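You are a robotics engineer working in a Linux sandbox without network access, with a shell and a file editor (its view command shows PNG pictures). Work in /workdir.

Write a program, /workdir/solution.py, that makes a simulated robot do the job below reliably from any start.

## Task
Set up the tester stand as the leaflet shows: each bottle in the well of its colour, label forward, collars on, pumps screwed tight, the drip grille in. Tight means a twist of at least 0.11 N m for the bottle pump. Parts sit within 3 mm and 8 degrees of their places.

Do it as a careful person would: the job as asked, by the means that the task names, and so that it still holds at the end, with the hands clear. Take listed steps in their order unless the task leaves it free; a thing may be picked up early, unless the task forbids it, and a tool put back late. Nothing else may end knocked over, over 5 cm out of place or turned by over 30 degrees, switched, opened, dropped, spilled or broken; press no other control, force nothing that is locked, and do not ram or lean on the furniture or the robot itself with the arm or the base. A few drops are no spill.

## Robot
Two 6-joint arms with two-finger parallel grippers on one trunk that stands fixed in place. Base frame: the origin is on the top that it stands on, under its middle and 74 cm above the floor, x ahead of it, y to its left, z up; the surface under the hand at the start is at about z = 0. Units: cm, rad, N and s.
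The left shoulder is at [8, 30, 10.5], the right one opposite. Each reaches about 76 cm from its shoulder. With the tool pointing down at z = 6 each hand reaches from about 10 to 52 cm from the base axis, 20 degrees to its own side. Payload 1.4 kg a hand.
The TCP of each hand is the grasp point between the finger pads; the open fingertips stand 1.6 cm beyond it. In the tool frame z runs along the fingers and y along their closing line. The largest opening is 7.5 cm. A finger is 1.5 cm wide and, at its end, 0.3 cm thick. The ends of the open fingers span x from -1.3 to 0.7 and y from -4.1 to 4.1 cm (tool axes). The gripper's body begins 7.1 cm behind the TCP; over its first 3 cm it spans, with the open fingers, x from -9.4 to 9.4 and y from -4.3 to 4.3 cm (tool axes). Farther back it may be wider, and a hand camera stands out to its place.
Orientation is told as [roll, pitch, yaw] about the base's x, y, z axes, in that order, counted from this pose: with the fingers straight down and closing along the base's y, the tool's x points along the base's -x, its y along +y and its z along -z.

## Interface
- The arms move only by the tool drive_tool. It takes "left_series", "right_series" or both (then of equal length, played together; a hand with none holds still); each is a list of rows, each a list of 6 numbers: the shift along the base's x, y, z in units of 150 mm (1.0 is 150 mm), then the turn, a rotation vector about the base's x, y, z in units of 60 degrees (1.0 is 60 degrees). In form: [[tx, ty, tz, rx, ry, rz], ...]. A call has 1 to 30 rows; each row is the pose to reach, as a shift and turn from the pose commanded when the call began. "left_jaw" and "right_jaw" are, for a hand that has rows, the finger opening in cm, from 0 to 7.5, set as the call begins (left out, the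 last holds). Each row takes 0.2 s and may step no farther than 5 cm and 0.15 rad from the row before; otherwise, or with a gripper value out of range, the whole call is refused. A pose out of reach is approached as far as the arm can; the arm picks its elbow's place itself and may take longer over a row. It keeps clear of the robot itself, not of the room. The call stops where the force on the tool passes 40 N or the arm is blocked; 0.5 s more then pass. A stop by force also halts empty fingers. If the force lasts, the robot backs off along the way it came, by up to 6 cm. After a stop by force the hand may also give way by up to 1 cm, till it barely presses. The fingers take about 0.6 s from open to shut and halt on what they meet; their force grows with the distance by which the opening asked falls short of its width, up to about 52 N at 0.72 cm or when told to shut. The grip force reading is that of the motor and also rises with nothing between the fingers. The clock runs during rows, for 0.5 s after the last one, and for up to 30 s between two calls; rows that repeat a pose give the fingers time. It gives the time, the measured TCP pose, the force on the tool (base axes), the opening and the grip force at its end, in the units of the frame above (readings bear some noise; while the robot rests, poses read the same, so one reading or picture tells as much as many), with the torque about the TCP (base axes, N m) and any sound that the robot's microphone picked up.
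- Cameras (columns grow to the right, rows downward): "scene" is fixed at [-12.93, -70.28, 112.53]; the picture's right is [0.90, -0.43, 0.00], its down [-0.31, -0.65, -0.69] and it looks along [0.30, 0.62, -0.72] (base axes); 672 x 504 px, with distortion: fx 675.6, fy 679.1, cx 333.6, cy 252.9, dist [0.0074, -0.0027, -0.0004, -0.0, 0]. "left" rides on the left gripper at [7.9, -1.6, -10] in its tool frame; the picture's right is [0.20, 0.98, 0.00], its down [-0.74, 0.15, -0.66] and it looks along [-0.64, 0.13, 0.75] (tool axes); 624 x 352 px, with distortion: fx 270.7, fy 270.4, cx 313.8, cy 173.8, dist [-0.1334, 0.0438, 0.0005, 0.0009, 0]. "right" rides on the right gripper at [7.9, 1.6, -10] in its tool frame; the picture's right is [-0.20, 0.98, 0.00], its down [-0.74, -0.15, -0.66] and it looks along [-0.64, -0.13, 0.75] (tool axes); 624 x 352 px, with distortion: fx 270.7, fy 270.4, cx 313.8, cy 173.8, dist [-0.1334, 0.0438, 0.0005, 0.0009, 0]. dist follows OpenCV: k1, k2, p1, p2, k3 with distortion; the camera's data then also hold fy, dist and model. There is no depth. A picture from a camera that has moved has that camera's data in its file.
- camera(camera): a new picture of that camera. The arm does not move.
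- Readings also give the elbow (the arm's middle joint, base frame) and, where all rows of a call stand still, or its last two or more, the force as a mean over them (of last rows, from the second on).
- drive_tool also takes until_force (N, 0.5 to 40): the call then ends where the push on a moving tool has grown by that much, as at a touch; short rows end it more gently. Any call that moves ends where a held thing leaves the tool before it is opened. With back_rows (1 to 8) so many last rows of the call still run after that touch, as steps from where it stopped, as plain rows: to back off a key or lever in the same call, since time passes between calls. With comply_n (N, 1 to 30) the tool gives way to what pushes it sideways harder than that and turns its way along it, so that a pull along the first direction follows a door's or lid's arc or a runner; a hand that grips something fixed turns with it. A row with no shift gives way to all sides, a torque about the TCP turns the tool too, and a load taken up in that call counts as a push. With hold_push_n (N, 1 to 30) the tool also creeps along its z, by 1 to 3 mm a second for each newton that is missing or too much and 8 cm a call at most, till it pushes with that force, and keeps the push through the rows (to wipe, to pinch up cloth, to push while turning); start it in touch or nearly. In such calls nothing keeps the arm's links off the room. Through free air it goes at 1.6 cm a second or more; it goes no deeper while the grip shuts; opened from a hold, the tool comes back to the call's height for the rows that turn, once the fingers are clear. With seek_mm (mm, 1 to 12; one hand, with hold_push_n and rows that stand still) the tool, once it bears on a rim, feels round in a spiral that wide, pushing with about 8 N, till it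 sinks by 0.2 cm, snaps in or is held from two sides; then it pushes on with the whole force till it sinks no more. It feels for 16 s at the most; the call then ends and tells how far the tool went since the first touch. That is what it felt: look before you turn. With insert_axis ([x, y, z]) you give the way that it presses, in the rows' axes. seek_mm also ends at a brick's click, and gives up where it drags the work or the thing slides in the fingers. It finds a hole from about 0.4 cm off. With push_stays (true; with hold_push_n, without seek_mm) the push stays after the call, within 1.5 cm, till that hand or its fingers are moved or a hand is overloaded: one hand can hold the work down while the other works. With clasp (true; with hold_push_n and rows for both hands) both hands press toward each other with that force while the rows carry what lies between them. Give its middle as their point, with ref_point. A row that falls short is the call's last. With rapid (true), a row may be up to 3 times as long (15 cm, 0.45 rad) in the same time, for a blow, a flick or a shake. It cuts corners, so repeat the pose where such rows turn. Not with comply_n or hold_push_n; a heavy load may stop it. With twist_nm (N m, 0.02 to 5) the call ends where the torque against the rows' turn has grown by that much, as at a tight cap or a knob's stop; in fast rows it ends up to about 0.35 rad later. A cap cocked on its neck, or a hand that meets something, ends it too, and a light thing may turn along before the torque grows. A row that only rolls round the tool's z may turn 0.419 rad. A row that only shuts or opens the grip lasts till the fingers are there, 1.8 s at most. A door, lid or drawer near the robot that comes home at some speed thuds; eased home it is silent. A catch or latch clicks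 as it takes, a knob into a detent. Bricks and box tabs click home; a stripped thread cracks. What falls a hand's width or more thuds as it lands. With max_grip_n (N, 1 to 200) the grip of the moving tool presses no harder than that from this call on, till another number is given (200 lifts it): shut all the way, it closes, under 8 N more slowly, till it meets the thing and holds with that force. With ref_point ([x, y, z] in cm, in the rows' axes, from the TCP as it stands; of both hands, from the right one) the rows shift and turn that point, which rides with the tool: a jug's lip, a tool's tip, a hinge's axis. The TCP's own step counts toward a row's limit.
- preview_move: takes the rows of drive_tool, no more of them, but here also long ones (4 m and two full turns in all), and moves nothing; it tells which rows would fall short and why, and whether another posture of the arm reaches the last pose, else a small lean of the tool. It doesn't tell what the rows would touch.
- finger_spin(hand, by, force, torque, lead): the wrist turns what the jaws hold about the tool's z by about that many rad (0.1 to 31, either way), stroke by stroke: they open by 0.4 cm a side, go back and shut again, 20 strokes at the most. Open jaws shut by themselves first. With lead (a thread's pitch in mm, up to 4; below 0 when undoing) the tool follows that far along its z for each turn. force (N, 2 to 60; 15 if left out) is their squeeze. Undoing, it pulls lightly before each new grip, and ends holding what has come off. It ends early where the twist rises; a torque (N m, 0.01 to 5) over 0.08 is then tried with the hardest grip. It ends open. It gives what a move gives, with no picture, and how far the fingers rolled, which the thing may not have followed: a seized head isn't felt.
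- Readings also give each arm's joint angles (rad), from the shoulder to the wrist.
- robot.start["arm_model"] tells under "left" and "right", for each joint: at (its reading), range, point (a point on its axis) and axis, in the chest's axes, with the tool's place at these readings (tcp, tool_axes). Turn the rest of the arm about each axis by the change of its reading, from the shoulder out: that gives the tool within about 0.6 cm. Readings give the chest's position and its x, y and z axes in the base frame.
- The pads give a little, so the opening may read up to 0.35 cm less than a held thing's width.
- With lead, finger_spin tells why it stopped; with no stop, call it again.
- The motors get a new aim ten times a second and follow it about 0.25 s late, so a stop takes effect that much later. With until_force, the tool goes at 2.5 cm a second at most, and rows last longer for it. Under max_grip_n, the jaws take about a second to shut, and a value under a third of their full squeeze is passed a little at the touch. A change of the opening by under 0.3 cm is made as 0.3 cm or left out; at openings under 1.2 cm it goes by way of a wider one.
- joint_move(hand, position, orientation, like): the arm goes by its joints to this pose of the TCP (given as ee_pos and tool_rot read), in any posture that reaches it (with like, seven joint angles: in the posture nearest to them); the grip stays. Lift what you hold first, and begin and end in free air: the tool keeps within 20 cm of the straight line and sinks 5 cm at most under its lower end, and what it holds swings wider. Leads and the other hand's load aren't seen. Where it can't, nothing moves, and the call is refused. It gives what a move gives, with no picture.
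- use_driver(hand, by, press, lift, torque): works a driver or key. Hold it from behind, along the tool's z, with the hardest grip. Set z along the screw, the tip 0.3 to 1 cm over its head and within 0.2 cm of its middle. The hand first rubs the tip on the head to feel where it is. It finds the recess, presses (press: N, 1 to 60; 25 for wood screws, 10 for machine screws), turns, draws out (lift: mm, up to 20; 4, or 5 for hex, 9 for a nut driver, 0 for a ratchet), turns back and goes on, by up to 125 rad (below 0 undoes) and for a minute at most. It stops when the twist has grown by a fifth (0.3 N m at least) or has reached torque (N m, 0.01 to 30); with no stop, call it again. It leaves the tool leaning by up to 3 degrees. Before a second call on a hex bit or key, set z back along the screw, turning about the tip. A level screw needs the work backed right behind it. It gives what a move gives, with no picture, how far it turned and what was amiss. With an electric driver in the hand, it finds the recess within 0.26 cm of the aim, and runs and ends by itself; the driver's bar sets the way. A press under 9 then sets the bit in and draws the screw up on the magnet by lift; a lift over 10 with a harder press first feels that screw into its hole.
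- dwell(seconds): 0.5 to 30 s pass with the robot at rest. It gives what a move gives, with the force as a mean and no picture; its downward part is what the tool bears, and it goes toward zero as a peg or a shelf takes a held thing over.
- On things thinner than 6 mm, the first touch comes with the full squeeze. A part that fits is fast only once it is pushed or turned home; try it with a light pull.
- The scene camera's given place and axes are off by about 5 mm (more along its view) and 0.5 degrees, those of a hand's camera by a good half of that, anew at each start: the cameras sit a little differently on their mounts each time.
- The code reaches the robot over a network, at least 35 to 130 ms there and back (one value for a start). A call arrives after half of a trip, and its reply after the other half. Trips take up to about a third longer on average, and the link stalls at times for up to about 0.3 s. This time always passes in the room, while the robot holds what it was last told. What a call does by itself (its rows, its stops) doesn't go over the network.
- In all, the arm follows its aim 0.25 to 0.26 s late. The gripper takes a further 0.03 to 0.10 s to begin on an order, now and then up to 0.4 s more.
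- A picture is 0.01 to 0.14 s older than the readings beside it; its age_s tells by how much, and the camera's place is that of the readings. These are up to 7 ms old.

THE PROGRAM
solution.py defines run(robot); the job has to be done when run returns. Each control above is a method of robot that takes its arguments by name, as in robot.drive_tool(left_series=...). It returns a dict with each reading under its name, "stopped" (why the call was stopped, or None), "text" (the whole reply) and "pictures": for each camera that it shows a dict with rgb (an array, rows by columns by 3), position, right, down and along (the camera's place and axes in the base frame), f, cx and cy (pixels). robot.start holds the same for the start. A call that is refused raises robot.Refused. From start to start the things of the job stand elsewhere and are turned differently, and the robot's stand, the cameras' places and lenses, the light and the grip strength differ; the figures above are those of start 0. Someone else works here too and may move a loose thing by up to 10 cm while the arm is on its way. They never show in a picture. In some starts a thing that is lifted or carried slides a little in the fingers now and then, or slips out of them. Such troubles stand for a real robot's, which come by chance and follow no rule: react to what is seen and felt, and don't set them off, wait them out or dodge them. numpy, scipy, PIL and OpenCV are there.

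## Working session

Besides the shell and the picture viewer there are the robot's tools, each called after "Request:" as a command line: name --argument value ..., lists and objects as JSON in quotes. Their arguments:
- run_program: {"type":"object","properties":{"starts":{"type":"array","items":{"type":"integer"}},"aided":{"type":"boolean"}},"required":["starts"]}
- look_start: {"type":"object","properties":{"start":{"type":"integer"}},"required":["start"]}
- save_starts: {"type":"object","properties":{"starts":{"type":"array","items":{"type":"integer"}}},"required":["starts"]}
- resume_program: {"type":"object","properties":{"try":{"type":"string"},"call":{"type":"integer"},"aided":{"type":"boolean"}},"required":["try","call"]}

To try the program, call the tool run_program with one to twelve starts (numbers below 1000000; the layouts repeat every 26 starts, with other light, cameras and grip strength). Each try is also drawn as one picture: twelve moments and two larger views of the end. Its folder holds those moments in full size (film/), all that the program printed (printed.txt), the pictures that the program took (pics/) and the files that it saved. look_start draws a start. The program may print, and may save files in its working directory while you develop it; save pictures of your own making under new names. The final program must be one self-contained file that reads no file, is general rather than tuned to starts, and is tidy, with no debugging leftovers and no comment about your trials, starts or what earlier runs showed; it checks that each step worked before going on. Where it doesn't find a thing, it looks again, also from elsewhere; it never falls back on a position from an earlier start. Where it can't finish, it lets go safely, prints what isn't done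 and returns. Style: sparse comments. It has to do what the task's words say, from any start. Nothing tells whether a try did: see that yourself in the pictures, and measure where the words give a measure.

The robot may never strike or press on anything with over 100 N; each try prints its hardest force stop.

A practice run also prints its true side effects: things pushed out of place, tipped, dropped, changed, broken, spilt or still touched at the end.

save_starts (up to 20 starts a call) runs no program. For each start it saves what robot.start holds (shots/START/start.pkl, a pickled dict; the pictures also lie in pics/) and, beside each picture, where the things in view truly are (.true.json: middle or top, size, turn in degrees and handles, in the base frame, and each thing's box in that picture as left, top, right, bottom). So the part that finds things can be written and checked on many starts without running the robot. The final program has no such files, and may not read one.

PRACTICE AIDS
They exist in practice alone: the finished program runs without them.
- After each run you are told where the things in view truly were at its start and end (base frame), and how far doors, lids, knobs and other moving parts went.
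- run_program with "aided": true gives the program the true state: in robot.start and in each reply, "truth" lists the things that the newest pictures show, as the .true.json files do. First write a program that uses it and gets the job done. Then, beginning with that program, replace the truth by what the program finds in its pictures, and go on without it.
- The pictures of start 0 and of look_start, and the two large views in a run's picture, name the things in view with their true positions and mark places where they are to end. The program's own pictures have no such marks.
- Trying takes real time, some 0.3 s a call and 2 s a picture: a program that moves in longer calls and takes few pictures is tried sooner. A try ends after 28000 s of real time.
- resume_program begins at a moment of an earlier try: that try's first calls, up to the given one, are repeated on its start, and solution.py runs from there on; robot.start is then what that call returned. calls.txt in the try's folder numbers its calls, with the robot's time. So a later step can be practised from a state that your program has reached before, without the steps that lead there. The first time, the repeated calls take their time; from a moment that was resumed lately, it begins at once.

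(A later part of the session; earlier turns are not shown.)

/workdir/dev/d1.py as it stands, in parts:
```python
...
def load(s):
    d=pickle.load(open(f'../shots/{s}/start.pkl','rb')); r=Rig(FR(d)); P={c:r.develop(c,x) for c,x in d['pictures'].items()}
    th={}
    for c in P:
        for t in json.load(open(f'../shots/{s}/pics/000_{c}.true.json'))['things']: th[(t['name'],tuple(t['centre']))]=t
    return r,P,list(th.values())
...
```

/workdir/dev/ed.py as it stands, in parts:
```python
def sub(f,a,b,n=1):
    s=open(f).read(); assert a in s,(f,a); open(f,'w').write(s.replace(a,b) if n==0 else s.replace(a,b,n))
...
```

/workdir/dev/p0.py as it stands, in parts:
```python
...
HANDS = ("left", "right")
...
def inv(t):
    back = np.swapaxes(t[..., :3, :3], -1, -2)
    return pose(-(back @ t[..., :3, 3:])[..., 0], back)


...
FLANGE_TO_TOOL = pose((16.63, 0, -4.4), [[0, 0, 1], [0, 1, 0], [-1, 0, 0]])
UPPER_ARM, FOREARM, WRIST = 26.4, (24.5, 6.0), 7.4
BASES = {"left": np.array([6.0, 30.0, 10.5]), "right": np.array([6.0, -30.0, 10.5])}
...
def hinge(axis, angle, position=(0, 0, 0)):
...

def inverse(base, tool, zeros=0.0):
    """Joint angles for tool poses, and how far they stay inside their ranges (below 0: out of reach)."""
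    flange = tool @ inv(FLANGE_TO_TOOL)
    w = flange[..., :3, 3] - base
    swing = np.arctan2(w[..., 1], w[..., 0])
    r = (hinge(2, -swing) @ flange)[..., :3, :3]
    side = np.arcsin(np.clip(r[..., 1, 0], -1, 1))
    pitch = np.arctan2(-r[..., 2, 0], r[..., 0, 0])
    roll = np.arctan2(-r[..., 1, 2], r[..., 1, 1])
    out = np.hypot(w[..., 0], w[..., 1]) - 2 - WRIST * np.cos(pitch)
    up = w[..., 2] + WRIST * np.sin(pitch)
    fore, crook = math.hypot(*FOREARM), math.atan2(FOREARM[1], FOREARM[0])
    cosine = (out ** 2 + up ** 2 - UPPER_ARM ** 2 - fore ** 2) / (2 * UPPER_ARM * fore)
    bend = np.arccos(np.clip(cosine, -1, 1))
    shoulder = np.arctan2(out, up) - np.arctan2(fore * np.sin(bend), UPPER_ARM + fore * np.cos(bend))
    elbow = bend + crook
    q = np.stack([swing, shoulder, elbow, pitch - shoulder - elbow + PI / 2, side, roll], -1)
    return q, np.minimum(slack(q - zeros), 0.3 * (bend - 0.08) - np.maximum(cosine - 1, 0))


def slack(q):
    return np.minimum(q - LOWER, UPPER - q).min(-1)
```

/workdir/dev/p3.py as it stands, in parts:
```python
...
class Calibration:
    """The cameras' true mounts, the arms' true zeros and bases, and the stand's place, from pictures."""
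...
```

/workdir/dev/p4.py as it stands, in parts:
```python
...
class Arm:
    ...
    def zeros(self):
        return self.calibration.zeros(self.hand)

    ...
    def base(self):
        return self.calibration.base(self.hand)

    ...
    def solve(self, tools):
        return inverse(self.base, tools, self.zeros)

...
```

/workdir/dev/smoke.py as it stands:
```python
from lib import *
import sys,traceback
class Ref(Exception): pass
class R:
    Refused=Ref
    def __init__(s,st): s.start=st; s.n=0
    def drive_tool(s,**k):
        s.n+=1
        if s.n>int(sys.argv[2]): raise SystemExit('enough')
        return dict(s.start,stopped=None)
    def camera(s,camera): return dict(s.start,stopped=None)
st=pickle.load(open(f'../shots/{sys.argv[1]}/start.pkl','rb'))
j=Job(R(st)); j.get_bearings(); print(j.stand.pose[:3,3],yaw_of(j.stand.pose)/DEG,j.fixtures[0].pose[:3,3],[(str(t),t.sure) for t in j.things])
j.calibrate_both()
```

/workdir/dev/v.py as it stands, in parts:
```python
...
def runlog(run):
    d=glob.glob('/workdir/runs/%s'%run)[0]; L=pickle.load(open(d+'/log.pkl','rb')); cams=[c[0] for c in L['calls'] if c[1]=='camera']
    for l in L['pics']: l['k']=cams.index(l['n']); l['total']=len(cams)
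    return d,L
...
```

View /tmp/a.png

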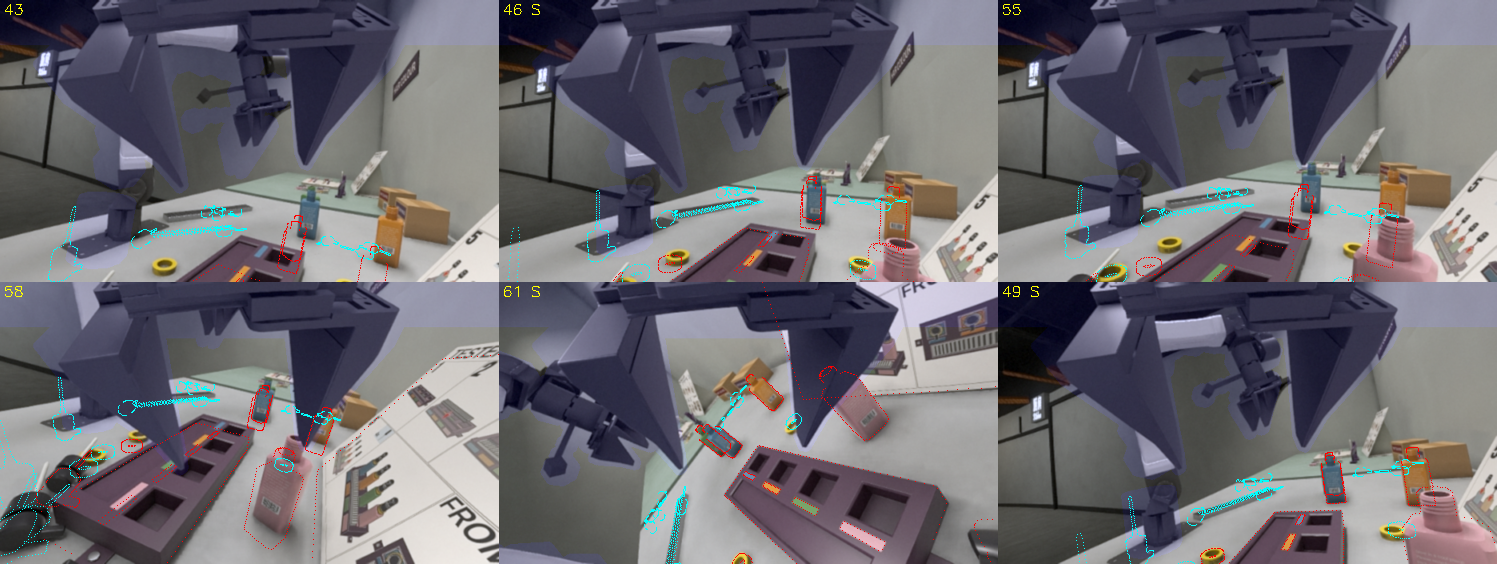

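```bash
cd /workdir/dev; cat > /tmp/g8.py <<'E'
from v import *
def over(base,T):
    fl=T@inv(FLANGE_TO_TOOL); w=fl[:3,3]-base; sw=math.atan2(w[1],w[0]); r=(hinge(2,-sw)@fl)[:3,:3]; p=math.atan2(-r[2,0],r[0,0])
    return math.hypot(math.hypot(w[0],w[1])-2-WRIST*math.cos(p),w[2]+WRIST*math.sin(p))-UPPER_ARM-math.hypot(*FOREARM)
d,L=runlog('040_start25')
for l in L['pics']:
    if l['n'] in (43,46,49,52,55,58,61): print(l['n'],l['stand'],'over %.2f'%over(BASES['right'],l['tool']),inverse(BASES['right'],l['tool'])[0].round(2))
print('all runs: placed pictures, true pose vs nominal base')
for d in sorted(glob.glob('/workdir/runs/03[78]_*')):
    L=pickle.load(open(d+'/log.pkl','rb')); cal=Calibration(); cal.x=L['pics'][-1]['x']
    for h in HANDS:
        P=[l for l in L['pics'][15:] if l['cam']==h]
        if not P: continue
        Q=np.array([inverse(BASES[h],l['tool'])[0] for l in P]); Qm=np.array([l['q']+cal.zeros(h) for l in P])
        print(d[-13:],h,'shift',(cal.base(h)-BASES[h]).round(1),'max over %.1f'%max(over(BASES[h],l['tool']) for l in P),'pitch nominal',np.sort(Q[:,3])[-4:].round(2),'shifted',np.sort(Qm[:,3])[-4:].round(2))
E
PYTHONPATH=.:$PYTHONPATH python /tmp/g8.py
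```

```text
43 False over 1.98 [ 0.73  0.92  0.24  1.44  0.84 -1.32]
46 True over 1.42 [ 0.72  1.01  0.24  1.53  0.84 -1.33]
49 True over 0.41 [ 0.69  1.01  0.24  1.69  0.95 -1.35]
52 True over -0.25 [ 0.66  0.94  0.44  1.58  1.06 -1.38]
55 False over 1.47 [ 0.74  0.99  0.24  1.45  0.8  -1.3 ]
58 False over 1.27 [ 0.72  1.    0.24  1.5   0.39 -1.3 ]
61 True over 0.58 [ 0.72  0.99  0.24  1.63  0.82 -0.16]
all runs: placed pictures, true pose vs nominal base
037_start2001 left shift [ 0.  -0.7 -0.2] max over -1.4 pitch nominal [1.26 1.27 1.34 1.38] shifted [1.26 1.27 1.34 1.42]
037_start2001 right shift [ 4.   0.  -0.9] max over -2.2 pitch nominal [0.71 0.73 0.88 1.13] shifted [0.87 0.9  1.04 1.18]
037_start2012 left shift [ 0.8 -0.2 -0.3] max over -1.8 pitch nominal [1.55 1.56 1.6  1.6 ] shifted [1.56 1.56 1.57 1.57]
037_start2012 right shift [-0.   0.2  0. ] max over -6.7 pitch nominal [1.38 1.4  1.44 1.48] shifted [1.37 1.4  1.43 1.48]
037_start2014 left shift [-1.3  0.5  0.9] max over -1.9 pitch nominal [1.26 1.28 1.31 1.35] shifted [1.26 1.28 1.33 1.33]
037_start2014 right shift [-0.   0.6 -0.4] max over -1.8 pitch nominal [1.49 1.49 1.5  1.54] shifted [1.51 1.51 1.52 1.55]
037_start2015 left shift [-0.5  0.4  0. ] max over -1.0 pitch nominal [1.3  1.36 1.4  1.48] shifted [1.34 1.35 1.41 1.46]
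037_start2015 right shift [ 1.1  0.3 -0.5] max over -0.4 pitch nominal [1.55 1.57 1.59 1.59] shifted [1.54 1.54 1.57 1.57]
037_start2019 left shift [0.7 0.5 0.2] max over -6.4 pitch nominal [1.05 1.11 1.12 1.42] shifted [1.07 1.11 1.12 1.41]
037_start2019 right shift [ 0.4  0.7 -0.3] max over -2.5 pitch nominal [1.5  1.5  1.51 1.52] shifted [1.5  1.51 1.52 1.54]
037_start2021 left shift [-1.7 -0.3  0.5] max over -3.1 pitch nominal [1.24 1.24 1.25 1.47] shifted [1.24 1.24 1.25 1.4 ]
037_start2021 right shift [ 1.3 -0.3 -0.5] max over -1.3 pitch nominal [1.56 1.57 1.58 1.59] shifted [1.56 1.57 1.57 1.58]
037_start2025 left shift [0.3 0.6 0. ] max over -0.2 pitch nominal [1.48 1.49 1.5  1.53] shifted [1.47 1.49 1.49 1.51]
037_start2025 right shift [ 1.2  0.3 -0.3] max over -0.4 pitch nominal [1.57 1.57 1.57 1.62] shifted [1.56 1.57 1.57 1.58]
037_start2027 left shift [-0.2 -0.2 -0.2] max over -2.4 pitch nominal [1.48 1.48 1.51 1.52] shifted [1.49 1.49 1.51 1.52]
037_start2027 right shift [ 3.7 -0.1 -0.3] max over -0.1 pitch nominal [1.51 1.53 1.61 1.63] shifted [1.39 1.4  1.46 1.48]
038_start2001 left shift [-0.1 -0.5  0.1] max over -3.7 pitch nominal [1.51 1.51 1.52 1.53] shifted [1.51 1.51 1.51 1.52]
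038_start2001 right shift [ 3.6  0.  -0.3] max over -7.2 pitch nominal [1.01 1.03 1.07 1.27] shifted [1.05 1.06 1.09 1.28]
038_start2012 left shift [ 0.8  0.  -0.3] max over -1.7 pitch nominal [1.55 1.55 1.6  1.6 ] shifted [1.57 1.57 1.57 1.57]
038_start2012 right shift [-0.2 -0.   0.7] max over -4.0 pitch nominal [1.3  1.34 1.39 1.4 ] shifted [1.28 1.32 1.37 1.38]
038_start2027 left shift [-0.1 -0.5 -0. ] max over -3.6 pitch nominal [1.51 1.51 1.51 1.51] shifted [1.5  1.5  1.51 1.51]
038_start2027 right shift [ 3.6 -0.  -0.4] max over 1.1 pitch nominal [1.74 1.76 1.76 1.79] shifted [1.4  1.4  1.44 1.46]
s/038_start25 left shift [-0.1 -0.3 -0.2] max over -2.7 pitch nominal [1.48 1.48 1.51 1.52] shifted [1.49 1.5  1.52 1.52]
s/038_start25 right shift [ 3.5 -0.  -0.7] max over 2.1 pitch nominal [1.5  1.52 1.54 1.6 ] shifted [1.48 1.49 1.51 1.57]
```

```bash
cd /workdir/dev; cat > /tmp/e.py <<'E'
from ed import *
sub('p0.py','''def inverse(base, tool, zeros=0.0):
    """Joint angles for tool poses, and how far they stay inside their ranges (below 0: out of reach)."""''','''def inverse(base, tool, zeros=0.0, shift=(0, 0, 0)):
    """Joint angles for tool poses, and how far they stay inside their ranges, as read and as they are (below 0: out
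    of reach). A base that is reckoned with a shift gains little reach by it."""''')
sub('p0.py','''    cosine = (out ** 2 + up ** 2 - UPPER_ARM ** 2 - fore ** 2) / (2 * UPPER_ARM * fore)
    bend = np.arccos(np.clip(cosine, -1, 1))
''','''    farther = out + np.maximum(np.cos(swing) * shift[0] + np.sin(swing) * shift[1] - 1, 0)
    cosines = (np.square([out, farther]) + up ** 2 - UPPER_ARM ** 2 - fore ** 2) / (2 * UPPER_ARM * fore)
    bend, least = np.arccos(np.clip(cosines, -1, 1))
''')
sub('p0.py','''    return q, np.minimum(slack(q - zeros), 0.3 * (bend - 0.08) - np.maximum(cosine - 1, 0))
''','''    return q, np.min([slack(q - zeros), slack(q) + 0.035, 0.3 * (least - 0.08) - np.maximum(cosines[1] - 1, 0)], 0)
''')
sub('p4.py','return inverse(self.base, tools, self.zeros)','return inverse(self.base, tools, self.zeros, self.base - BASES[self.hand])')
E
PYTHONPATH=.:$PYTHONPATH python /tmp/e.py; ./mk.sh dv.py e7.py; timeout 500 python smoke.py 39 22; awk 'length>124' p?.py
```

```text
[ 43.607 -16.566   0.   ] -46.932988172651186 [63.964  5.624  0.406] [('blue bottle', np.False_), ('pink bottle', np.False_), ('collar', np.False_), ('collar', np.False_), ('collar', np.False_), ('pump', False), ('grille', np.False_)]
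enough
```

Request:
run_program --starts '[25,51,77,13,12,0,2015,2035]' --aided true

```text
start 25: the program ran to its end; ended at 1346 s after 799 calls; force stops 1, the hardest at 40 N; side effects: none; picture: runs/041_start25/film.png
truly, at the start (base frame, cm): blue tester bottle middle [38.1, 55.3, 5.7], turned -176.0 degrees; tester collar middle [21.1, 26.1, 0.5], turned 59.0 degrees; orange tester bottle middle [54.9, 50.4, 5.7], turned 167.0 degrees; tester collar middle [47.3, 36.2, 0.5], turned 162.0 degrees; green tester bottle middle [37.2, 62.3, 5.7], turned 148.0 degrees; tester collar middle [18.5, -5.0, 0.5], turned -103.0 degrees; pink tester bottle middle [48.1, 18.1, 5.7], turned 157.0 degrees; tester collar middle [20.8, 16.6, 0.5], turned -60.0 degrees; drip grille middle [11.6, 54.5, 0.7], turned 66.0 degrees; bottle pump middle [38.7, -1.4, 2.2], turned 31.0 degrees; bottle pump middle [21.9, 14.7, 1.5], turned 18.0 degrees; bottle pump middle [24.3, 7.8, 1.5], turned 38.0 degrees; bottle pump middle [27.1, -22.6, 1.5], turned -147.0 degrees; leaflet middle [63.9, 17.8, 13.3], turned -93.0 degrees
truly, at the end (base frame, cm): blue tester bottle middle [36.5, 35.3, 6.5], turned -92.0 degrees; tester collar middle [36.6, 35.3, 10.3], turned 28.0 degrees; orange tester bottle middle [36.5, 27.1, 6.5], turned -92.0 degrees; tester collar middle [36.5, 19.0, 10.3], turned 101.0 degrees; green tester bottle middle [36.5, 18.9, 6.5], turned -92.0 degrees; tester collar middle [38.7, 2.0, 9.5], turned -75.0 degrees; pink tester bottle middle [38.7, 2.0, 5.7], turned -72.0 degrees; tester collar middle [36.5, 27.1, 10.3], turned 30.0 degrees; drip grille middle [30.2, 23.0, 3.3], turned -90.0 degrees; bottle pump middle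 [36.3, 34.6, 9.3], turned -17.0 degrees; bottle pump middle [36.6, 27.8, 9.3], turned 172.0 degrees; bottle pump middle [36.8, 19.6, 9.3], turned 160.0 degrees; bottle pump middle [38.1, 1.6, 8.5], turned -56.0 degrees; detangler middle [17.5, -70.5, 4.0], turned -80.0 degrees; gift tray middle [31.5, -75.0, 1.8], turned -90.0 degrees; bath foam middle [9.5, -75.5, 4.0], turned -85.0 degrees
The tester stand is set up. troubles 7 crash 0 t 1346 wall 1431 cpu 232

start 51: the program ran to its end; ended at 1255 s after 753 calls; force stops 0; side effects: none; picture: runs/041_start51/film.png
truly, at the start (base frame, cm): blue tester bottle middle [38.1, 55.3, 5.7], turned -176.0 degrees; orange tester bottle middle [54.9, 50.4, 5.7], turned 167.0 degrees; tester collar middle [47.3, 36.2, 0.5], turned 162.0 degrees; green tester bottle middle [37.2, 62.3, 5.7], turned 148.0 degrees; tester collar middle [18.5, -5.0, 0.5], turned -103.0 degrees; pink tester bottle middle [48.1, 18.1, 5.7], turned 157.0 degrees; tester collar middle [20.8, 16.6, 0.5], turned -60.0 degrees; drip grille middle [11.6, 54.5, 0.7], turned 66.0 degrees; bottle pump middle [38.7, -1.4, 2.2], turned 31.0 degrees; bottle pump middle [21.9, 14.7, 1.5], turned 18.0 degrees; bottle pump middle [24.3, 7.8, 1.5], turned 38.0 degrees; bottle pump middle [27.1, -22.6, 1.5], turned -147.0 degrees; leaflet middle [63.9, 17.8, 13.3], turned -93.0 degrees
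truly, at the end (base frame, cm): blue tester bottle middle [36.5, 35.3, 6.5], turned -92.0 degrees; tester collar middle [36.5, 10.7, 10.3], turned 57.0 degrees; orange tester bottle middle [36.5, 27.1, 6.5], turned -92.0 degrees; tester collar middle [36.5, 35.3, 10.3], turned 101.0 degrees; green tester bottle middle [36.5, 18.9, 6.5], turned -90.0 degrees; tester collar middle [36.5, 27.2, 10.3], turned -106.0 degrees; pink tester bottle middle [36.5, 10.7, 6.5], turned -92.0 degrees; tester collar middle [36.5, 18.9, 10.3], turned 107.0 degrees; drip grille middle [30.2, 23.0, 3.3], turned -90.0 degrees; bottle pump middle [37.2, 27.3, 9.3], turned 104.0 degrees; bottle pump middle [36.6, 11.4, 9.3], turned 176.0 degrees; bottle pump middle [36.2, 36.0, 9.3], turned -159.0 degrees; bottle pump middle [36.6, 19.6, 9.3], turned 173.0 degrees; detangler middle [17.5, -70.5, 4.0], turned -80.0 degrees; gift tray middle [31.5, -75.0, 1.8], turned -90.0 degrees; bath foam middle [9.5, -75.5, 4.0], turned -85.0 degrees
The tester stand is set up. troubles 4 crash 0 t 1255 wall 1231 cpu 174

start 77: the program ran to its end; ended at 1357 s after 818 calls; force stops 0; side effects: none; picture: runs/041_start77/film.png
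truly, at the start (base frame, cm): blue tester bottle middle [38.1, 55.3, 5.7], turned -176.0 degrees; orange tester bottle middle [54.9, 50.4, 5.7], turned 167.0 degrees; tester collar middle [47.3, 36.2, 0.5], turned 162.0 degrees; green tester bottle middle [37.2, 62.3, 5.7], turned 148.0 degrees; tester collar middle [18.5, -5.0, 0.5], turned -103.0 degrees; pink tester bottle middle [48.1, 18.1, 5.7], turned 157.0 degrees; tester collar middle [20.8, 16.6, 0.5], turned -60.0 degrees; drip grille middle [11.6, 54.5, 0.7], turned 66.0 degrees; bottle pump middle [38.7, -1.4, 2.2], turned 31.0 degrees; bottle pump middle [21.9, 14.7, 1.5], turned 18.0 degrees; bottle pump middle [24.3, 7.8, 1.5], turned 38.0 degrees; leaflet middle [63.9, 17.8, 13.3], turned -93.0 degrees
truly, at the end (base frame, cm): blue tester bottle middle [36.5, 35.3, 6.5], turned -92.0 degrees; tester collar middle [36.5, 27.1, 10.3], turned 131.0 degrees; orange tester bottle middle [36.5, 27.1, 6.5], turned -92.0 degrees; tester collar middle [36.5, 19.0, 10.3], turned 103.0 degrees; green tester bottle middle [36.5, 18.9, 6.5], turned -90.0 degrees; tester collar middle [36.5, 10.7, 10.3], turned -91.0 degrees; pink tester bottle middle [36.5, 10.7, 6.5], turned -92.0 degrees; tester collar middle [36.5, 35.3, 10.3], turned -90.0 degrees; drip grille middle [30.2, 23.1, 3.3], turned 90.0 degrees; bottle pump middle [37.1, 27.4, 9.3], turned 120.0 degrees; bottle pump middle [36.7, 19.6, 9.3], turned 160.0 degrees; bottle pump middle [37.1, 35.7, 9.3], turned 127.0 degrees; bottle pump middle [35.8, 10.5, 9.3], turned -78.0 degrees; detangler middle [17.5, -70.5, 4.0], turned -80.0 degrees; gift tray middle [31.5, -75.0, 1.8], turned -90.0 degrees; bath foam middle [9.5, -75.5, 4.0], turned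 -85.0 degrees
The tester stand is set up. troubles 5 crash 0 t 1357 wall 1329 cpu 203

start 13: the program ran to its end; ended at 1676 s after 918 calls; force stops 0; side effects: none; picture: runs/041_start13/film.png
truly, at the start (base frame, cm): blue tester bottle middle [15.1, 18.5, 5.7], turned -103.0 degrees; tester collar middle [12.4, 8.6, 0.5], turned 168.0 degrees; orange tester bottle middle [27.2, -5.0, 5.7], turned 94.0 degrees; tester collar middle [41.2, 7.1, 0.5], turned -138.0 degrees; green tester bottle middle [20.9, -0.3, 5.7], turned 174.0 degrees; tester collar middle [46.4, -5.1, 0.5], turned -24.0 degrees; pink tester bottle middle [34.8, 17.0, 5.7], turned -167.0 degrees; tester collar middle [32.4, -34.7, 0.5], turned 123.0 degrees; drip grille middle [15.3, -23.6, 0.7], turned 133.0 degrees; bottle pump middle [37.7, -39.4, 1.5], turned 65.0 degrees; bottle pump middle [54.4, 1.1, 2.2], turned -139.0 degrees; bottle pump middle [46.9, -30.7, 1.5], turned 25.0 degrees; sealed cotton pads carton middle [29.0, 46.0, 4.5], turned -44.0 degrees; leaflet middle [64.0, 5.3, 13.3], turned -49.0 degrees
truly, at the end (base frame, cm): blue tester bottle middle [36.2, -5.8, 6.5], turned -47.0 degrees; tester collar middle [36.2, -5.8, 10.3], turned 76.0 degrees; orange tester bottle middle [42.1, -11.6, 6.5], turned -45.0 degrees; tester collar middle [42.0, -11.5, 10.3], turned -138.0 degrees; green tester bottle middle [47.7, -17.3, 6.5], turned -45.0 degrees; tester collar middle [53.7, -23.3, 10.3], turned -11.0 degrees; pink tester bottle middle [53.6, -23.2, 6.5], turned -46.0 degrees; tester collar middle [47.7, -17.4, 10.3], turned 169.0 degrees; drip grille middle [40.4, -18.9, 3.3], turned -45.0 degrees; bottle pump middle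 [36.5, -5.1, 9.3], turned 155.0 degrees; bottle pump middle [41.8, -10.9, 9.3], turned -157.0 degrees; bottle pump middle [53.5, -22.5, 9.3], turned -173.0 degrees; bottle pump middle [47.7, -16.6, 9.3], turned 180.0 degrees; sealed cotton pads carton middle [29.0, 46.0, 4.5], turned -44.0 degrees
The tester stand is set up. troubles 9 crash 0 t 1675 wall 1673 cpu 292

start 12: the program ran to its end; ended at 1450 s after 916 calls; force stops 0; side effects: none; picture: runs/041_start12/film.png
truly, at the start (base frame, cm): blue tester bottle middle [26.3, 9.1, 5.7], turned 9.0 degrees; tester collar middle [46.7, -5.6, 0.5], turned -132.0 degrees; orange tester bottle middle [34.1, 16.1, 5.7], turned -2.0 degrees; green tester bottle middle [43.9, 13.7, 5.7], turned -153.0 degrees; tester collar middle [12.8, -52.6, 0.5], turned -56.0 degrees; pink tester bottle middle [14.5, 0.1, 5.7], turned 177.0 degrees; tester collar middle [12.8, -23.3, 0.5], turned 149.0 degrees; drip grille middle [28.8, 36.7, 0.7], turned 64.0 degrees; bottle pump middle [46.9, -28.5, 1.5], turned 163.0 degrees; bottle pump middle [37.5, -32.5, 1.9], turned 101.0 degrees; bottle pump middle [23.0, -27.1, 1.5], turned 153.0 degrees; bottle pump middle [44.6, -36.3, 1.6], turned -138.0 degrees; leaflet middle [65.9, -22.5, 13.3], turned -89.0 degrees; sealed cotton pads carton middle [68.0, 42.0, 4.5], turned -89.0 degrees
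truly, at the end (base frame, cm): blue tester bottle middle [36.5, 0.3, 6.5], turned -92.0 degrees; tester collar middle [36.5, -16.1, 10.3], turned 151.0 degrees; orange tester bottle middle [36.5, -7.9, 6.5], turned -92.0 degrees; tester collar middle [36.6, -8.0, 10.3], turned 121.0 degrees; green tester bottle middle [36.5, -16.1, 6.5], turned -92.0 degrees; tester collar middle [36.5, -24.4, 10.3], turned 56.0 degrees; pink tester bottle middle [36.5, -24.3, 6.5], turned -92.0 degrees; tester collar middle [36.5, 0.3, 10.3], turned -76.0 degrees; drip grille middle [30.2, -11.9, 3.3], turned -90.0 degrees; bottle pump middle [36.8, -7.2, 9.3], turned 159.0 degrees; bottle pump middle [37.2, -24.0, 9.3], turned 114.0 degrees; bottle pump middle [36.6, 1.0, 9.3], turned 173.0 degrees; bottle pump middle [37.1, -15.7, 9.3], turned 123.0 degrees
The tester stand is set up. troubles 11 crash 0 t 1450 wall 1372 cpu 170

start 0: the program ran to its end; ended at 1135 s after 726 calls; force stops 0; side effects: none; picture: runs/041_start0/film.png
truly, at the start (base frame, cm): blue tester bottle middle [31.9, 49.2, 5.7], turned -8.0 degrees; tester collar middle [45.2, 25.1, 0.5], turned 11.0 degrees; orange tester bottle middle [25.4, 53.0, 5.7], turned -94.0 degrees; tester collar middle [46.0, 32.1, 0.5], turned 158.0 degrees; green tester bottle middle [10.7, 65.5, 5.7], turned 29.0 degrees; tester collar middle [14.0, -8.3, 0.5], turned -33.0 degrees; pink tester bottle middle [5.7, 54.3, 5.7], turned 173.0 degrees; tester collar middle [16.8, 14.9, 0.5], turned -101.0 degrees; drip grille middle [21.0, 33.1, 0.7], turned -101.0 degrees; bottle pump middle [47.2, 2.2, 1.5], turned -116.0 degrees; bottle pump middle [41.1, 27.7, 3.8], turned -64.0 degrees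; bottle pump middle [17.3, 3.7, 1.5], turned -88.0 degrees; bottle pump middle [28.6, 1.4, 1.5], turned -119.0 degrees; leaflet middle [64.8, 18.8, 13.3], turned -91.0 degrees
truly, at the end (base frame, cm): blue tester bottle middle [36.5, 35.3, 6.5], turned -92.0 degrees; tester collar middle [36.5, 18.9, 10.3], turned 174.0 degrees; orange tester bottle middle [36.5, 27.1, 6.5], turned -91.0 degrees; tester collar middle [36.5, 35.3, 10.3], turned 94.0 degrees; green tester bottle middle [36.5, 18.9, 6.5], turned -92.0 degrees; tester collar middle [36.5, 27.2, 10.3], turned 55.0 degrees; pink tester bottle middle [36.5, 10.7, 6.5], turned -92.0 degrees; tester collar middle [36.5, 10.6, 10.3], turned -166.0 degrees; drip grille middle [30.1, 22.9, 3.3], turned -90.0 degrees; bottle pump middle [37.1, 35.7, 9.3], turned 126.0 degrees; bottle pump middle [36.9, 18.3, 9.3], turned 33.0 degrees; bottle pump middle [36.8, 27.8, 9.3], turned 155.0 degrees; bottle pump middle [36.4, 11.4, 9.3], turned -173.0 degrees; detangler middle [17.5, -70.5, 4.0], turned -80.0 degrees; gift tray middle [31.5, -75.0, 1.8], turned -90.0 degrees; bath foam middle [9.5, -75.5, 4.0], turned -85.0 degrees
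The tester stand is set up. troubles 4 crash 0 t 1135 wall 1095 cpu 96

start 2015: the program ran to its end; ended at 1589 s after 935 calls; force stops 0; side effects: none; picture: runs/041_start2015/film.png
truly, at the start (base frame, cm): blue tester bottle middle [15.1, 18.5, 5.7], turned -103.0 degrees; tester collar middle [12.4, 8.6, 0.5], turned 168.0 degrees; orange tester bottle middle [27.2, -5.0, 5.7], turned 94.0 degrees; tester collar middle [41.2, 7.1, 0.5], turned -138.0 degrees; green tester bottle middle [20.9, -0.3, 5.7], turned 174.0 degrees; tester collar middle [46.4, -5.1, 0.5], turned -24.0 degrees; pink tester bottle middle [34.8, 17.0, 5.7], turned -167.0 degrees; tester collar middle [32.4, -34.7, 0.5], turned 123.0 degrees; drip grille middle [15.3, -23.6, 0.7], turned 133.0 degrees; bottle pump middle [37.7, -39.4, 1.5], turned 65.0 degrees; bottle pump middle [54.4, 1.1, 2.2], turned -139.0 degrees; bottle pump middle [46.9, -30.7, 1.5], turned 25.0 degrees; sealed cotton pads carton middle [29.0, 46.0, 4.5], turned -44.0 degrees; leaflet middle [64.0, 5.3, 13.3], turned -49.0 degrees
truly, at the end (base frame, cm): blue tester bottle middle [36.2, -5.8, 6.5], turned -47.0 degrees; tester collar middle [36.3, -5.8, 10.3], turned 102.0 degrees; orange tester bottle middle [42.0, -11.6, 6.5], turned -47.0 degrees; tester collar middle [42.0, -11.6, 10.3], turned -140.0 degrees; green tester bottle middle [47.8, -17.4, 6.5], turned -46.0 degrees; tester collar middle [53.6, -23.3, 10.3], turned -10.0 degrees; pink tester bottle middle [53.6, -23.2, 6.5], turned -46.0 degrees; tester collar middle [47.8, -17.4, 10.3], turned 169.0 degrees; drip grille middle [40.4, -18.9, 3.3], turned -45.0 degrees; bottle pump middle [36.5, -5.1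, 9.3], turned 157.0 degrees; bottle pump middle [47.5, -16.7, 9.3], turned -156.0 degrees; bottle pump middle [41.6, -11.0, 9.3], turned -150.0 degrees; bottle pump middle [53.5, -22.5, 9.3], turned -171.0 degrees; sealed tint gloves carton middle [9.2, 65.8, 4.5], turned -37.0 degrees; sealed cotton pads carton middle [29.0, 46.0, 4.5], turned -44.0 degrees
The tester stand is set up. troubles 8 crash 0 t 1589 wall 1587 cpu 230

start 2035: the program ran to its end; ended at 1153 s after 760 calls; force stops 0; side effects: none; picture: runs/041_start2035/film.png
truly, at the start (base frame, cm): blue tester bottle middle [69.5, 35.6, 5.7], turned -48.0 degrees; tester collar middle [58.7, 30.9, 0.5], turned -105.0 degrees; orange tester bottle middle [33.0, 19.9, 5.7], turned 104.0 degrees; tester collar middle [14.0, 17.6, 0.5], turned -125.0 degrees; green tester bottle middle [61.9, 18.3, 5.7], turned -58.0 degrees; tester collar middle [56.2, 9.1, 0.5], turned -34.0 degrees; pink tester bottle middle [66.7, 28.1, 5.7], turned -168.0 degrees; drip grille middle [43.2, 43.7, 0.7], turned 74.0 degrees; bottle pump middle [35.9, -9.3, 1.5], turned -29.0 degrees; bottle pump middle [26.4, 11.9, 1.5], turned -79.0 degrees; bottle pump middle [24.5, 4.0, 1.5], turned -7.0 degrees; bottle pump middle [33.4, -4.1, 1.2], turned -51.0 degrees; leaflet middle [57.5, -11.1, 13.3], turned -135.0 degrees
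truly, at the end (base frame, cm): blue tester bottle middle [50.8, 20.4, 6.5], turned -137.0 degrees; tester collar middle [45.0, 14.5, 10.3], turned -77.0 degrees; orange tester bottle middle [45.0, 14.6, 6.5], turned -137.0 degrees; tester collar middle [39.2, 8.8, 10.3], turned 51.0 degrees; green tester bottle middle [39.2, 8.8, 6.5], turned -137.0 degrees; tester collar middle [33.3, 2.9, 10.3], turned -98.0 degrees; pink tester bottle middle [33.4, 3.0, 6.5], turned -137.0 degrees; tester collar middle [50.8, 20.3, 10.3], turned -156.0 degrees; drip grille middle [37.6, 16.1, 3.3], turned 45.0 degrees; bottle pump middle [34.0, 2.7, 9.3], turned 68.0 degrees; bottle pump middle [51.4, 20.6, 9.3], turned 112.0 degrees; bottle pump middle [39.0, 9.5, 9.3], turned -170.0 degrees; bottle pump middle [45.7, 14.7, 9.3], turned 98.0 degrees; gift tray middle [-30.8, -54.1, 1.8], turned -135.0 degrees
The tester stand is set up. troubles 4 crash 0 t 1153 wall 1186 cpu 126
```

```bash
cd /workdir/dev; mkdir -p bak41; cp p?.py bak41/; ls; ls /workdir/runs | tail -20; wc -l p?.py; grep -n "TROUBLE\|PICK\|PUT" /workdir/runs/041_start25/out.txt | head -80
```

```text
a1.py
a2.py
a3.py
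a4.py
a4b.py
a5.py
a6.py
b1.py
b2.py
b3.py
b4.py
b5.py
b6.py
b7.py
b8.py
b9.py
ba0.py
bak19
bak20
bak21
bak23
bak30
bak34
bak35
bak41
bf.py
c1.py
c2.py
c3.py
c4.py
c5.py
c6.py
c7.py
c8.py
c9.py
cal.pkl
cal2.pkl
col.py
d1.py
d2.py
dr.py
dv.py
e1.py
e10.py
e11.py
e2.py
e3.py
e4.py
e5.py
e6.py
e7.py
e8.py
e9.py
ed.py
f1.py
f2.py
fix.pkl
g1.py
g2.py
g3.py
g4.py
g5.py
h1.py
h2.py
ins.py
k1.py
k2.py
kin0.py
lf.py
lf2.py
lib.py
m1.py
m2.py
m3.py
m4.py
m5.py
mk.sh
mont.py
n1.py
n2.py
n3.py
n4.py
o1.py
o2.py
p0.py
p1.py
p2.py
p3.py
p4.py
p5.py
p6.py
p7.py
p8.py
p9.py
pa.py
pb.py
pin.py
q.py
s1.py
s2.py
s3.py
sheet.py
sl.py
smoke.py
sp.py
sp2.py
st.py
stands.pkl
t1.py
t2.py
tb.py
tr.py
u.py
v.py
w1.py
w2.py
w3.py
x0.py
x1.py
037_start2014
037_start2015
037_start2019
037_start2021
037_start2025
037_start2027
038_start2001
038_start2012
038_start2027
038_start25
039_start0
040_start25
041_start0
041_start12
041_start13
041_start2015
041_start2035
041_start25
041_start51
041_start77
   185 p0.py
   321 p1.py
   436 p2.py
   128 p3.py
   254 p4.py
   267 p5.py
   213 p6.py
   324 p7.py
   250 p8.py
   231 p9.py
   120 pa.py
   248 pb.py
  2977 total
2:#43 PICK grille left cost 5.6 lean -0 open 6.0 FINAL [11. 55.  0.] t 107
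4:#51 PUT grille left cost 1.3 lean 0 open 6.0 FINAL t 116
8:#64 PICK blue bottle left cost 6.4 lean 18 open 4.7 FINAL [38. 55. -0.] t 132
11:#72 PUT blue bottle left cost 0.8 lean 13 open 6.0 FINAL t 144
23:#137 PICK pink bottle left cost 7.6 lean 27 open 6.0 spot [-32. -13.] [48. 18.  0.] t 210
25:#145 PUT pink bottle left cost 3.8 lean 26 open 6.0 spot [-33. -13.] t 222
27:#154 PICK pink bottle left cost 3.6 lean 27 open 7.0 FINAL [20. 55.  0.] t 236
29:#162 PUT pink bottle left cost 0.3 lean 27 open 7.0 FINAL t 248
34:#176 PICK green bottle left cost 7.9 lean 27 open 7.0 spot [-36. -23.] [37. 63.  0.] t 267
36:#185 PUT green bottle left cost 4.5 lean 27 open 7.0 spot [-27.  -3.] t 280
38:#194 PICK green bottle left cost 4.3 lean 18 open 6.0 FINAL [31. 50. -0.] t 292
40:#202 PUT green bottle left cost 0.6 lean 19 open 6.0 FINAL t 303
45:#212 PICK orange bottle left cost 8.1 lean 36 open 6.0 spot [-28. -10.] [55. 51. -0.] t 317
47:#220 PUT orange bottle left cost 4.0 lean 36 open 6.0 spot [-37. -21.] t 329
49:#230 PICK orange bottle left cost 3.7 lean 27 open 7.0 FINAL [12. 60.  0.] t 346
51:#238 PUT orange bottle left cost 0.3 lean 27 open 7.0 FINAL t 356
56:#248 PICK collar left cost 4.7 lean 20 open 5.9 FINAL [21. 16. -0.] t 370
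58:#256 PUT collar left cost 0.5 lean 20 open 5.8 FINAL t 382
63:#267 PICK collar left cost 4.7 lean 20 open 5.9 FINAL [19. -6. -0.] t 394
65:#275 PUT collar left cost 0.5 lean 19 open 5.9 FINAL t 406
70:#291 PICK collar left cost 4.8 lean 10 open 5.9 FINAL [21. 26.  0.] t 421
72:#299 PUT collar left cost 0.8 lean 9 open 5.8 FINAL t 432
77:#320 PICK collar left cost 4.9 lean 20 open 5.9 FINAL [48. 36. -0.] t 451
79:#329 PUT collar left cost 0.5 lean 19 open 5.8 FINAL t 462
84:#341 PICK pump right cost 10.6 lean -78 open 5.4 spot [ 38. -19.] [ 28. -22.   1.] t 475
87:#344 TROUBLE the pump is not seen where it was 
88:#344 PICK pump right cost 14.2 lean -78 open 5.4 spot [35. 14.] [ 26. -21.   2.] t 488
90:#352 PUT pump right cost 10.3 lean -79 open 5.4 spot [40. 15.] t 504
92:#361 PICK pump right cost 7.8 lean 82 open 5.4 FINAL [ 49. -17.   2.] t 521
94:#371 PUT pump right cost 8.3 lean 81 open 5.4 spot [ 37. -19.] t 542
96:#380 PICK pump right cost 8.6 lean 73 open 5.4 FINAL [ 15. -14.   2.] t 556
99:#388 PUT pump right cost 1.9 lean 75 open 5.3 FINAL t 570
107:#432 TROUBLE the right arm can't reach so far 
108:#432 PUT pump right cost 2.9 lean 78 open 5.3 FINAL t 616
127:#512 TROUBLE no pump can be taken 
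128:#512 PICK pump left cost 19.3 lean -16 open 2.0 spot [-32. -21.] [39. -0.  1.] t 758
130:#513 TROUBLE the left arm was stopped in row 12 (left hand): the force on the tool passed its limit at 40 N (the readings a 
131:#514 PICK pump left cost 21.4 lean -54 open 2.1 spot [-31. -21.] [39. -0.  1.] t 788
134:#516 TROUBLE the pump is not seen where it was 
136:#522 PICK pump left cost 16.4 lean 60 open 2.1 spot [-23. -13.] [25.  6.  2.] t 820
138:#530 PUT pump left cost 4.3 lean 61 open 2.8 spot [-38. -16.] t 842
140:#540 PICK pump left cost 6.0 lean 73 open 5.4 FINAL [17. 61.  2.] t 860
142:#548 PUT pump left cost 0.3 lean 73 open 5.4 FINAL t 874
154:#610 PICK pump left cost 25.1 lean 78 open 4.1 spot [ 20. -16.] [49. -0.  1.] t 994
156:#616 TROUBLE the left arm can't reach so far 
157:#616 PUT pump left cost 6.1 lean 78 open 5.4 spot [-26. -14.] t 1008
161:#626 PICK pump left cost 5.7 lean 73 open 5.4 FINAL [21. 50.  2.] t 1024
163:#634 PUT pump left cost 0.3 lean 73 open 5.4 FINAL t 1036
176:#702 TROUBLE no pump can be taken 
177:#702 PICK pump left cost 16.5 lean 59 open 4.3 spot [-34. -15.] [26. 15.  2.] t 1159
180:#711 PUT pump left cost 3.9 lean 70 open 5.3 spot [-29. -16.] t 1186
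185:#721 PICK pump left cost 5.6 lean 73 open 5.4 FINAL [20. 53.  2.] t 1207
187:#729 PUT pump left cost 0.3 lean 73 open 5.4 FINAL t 1216
```

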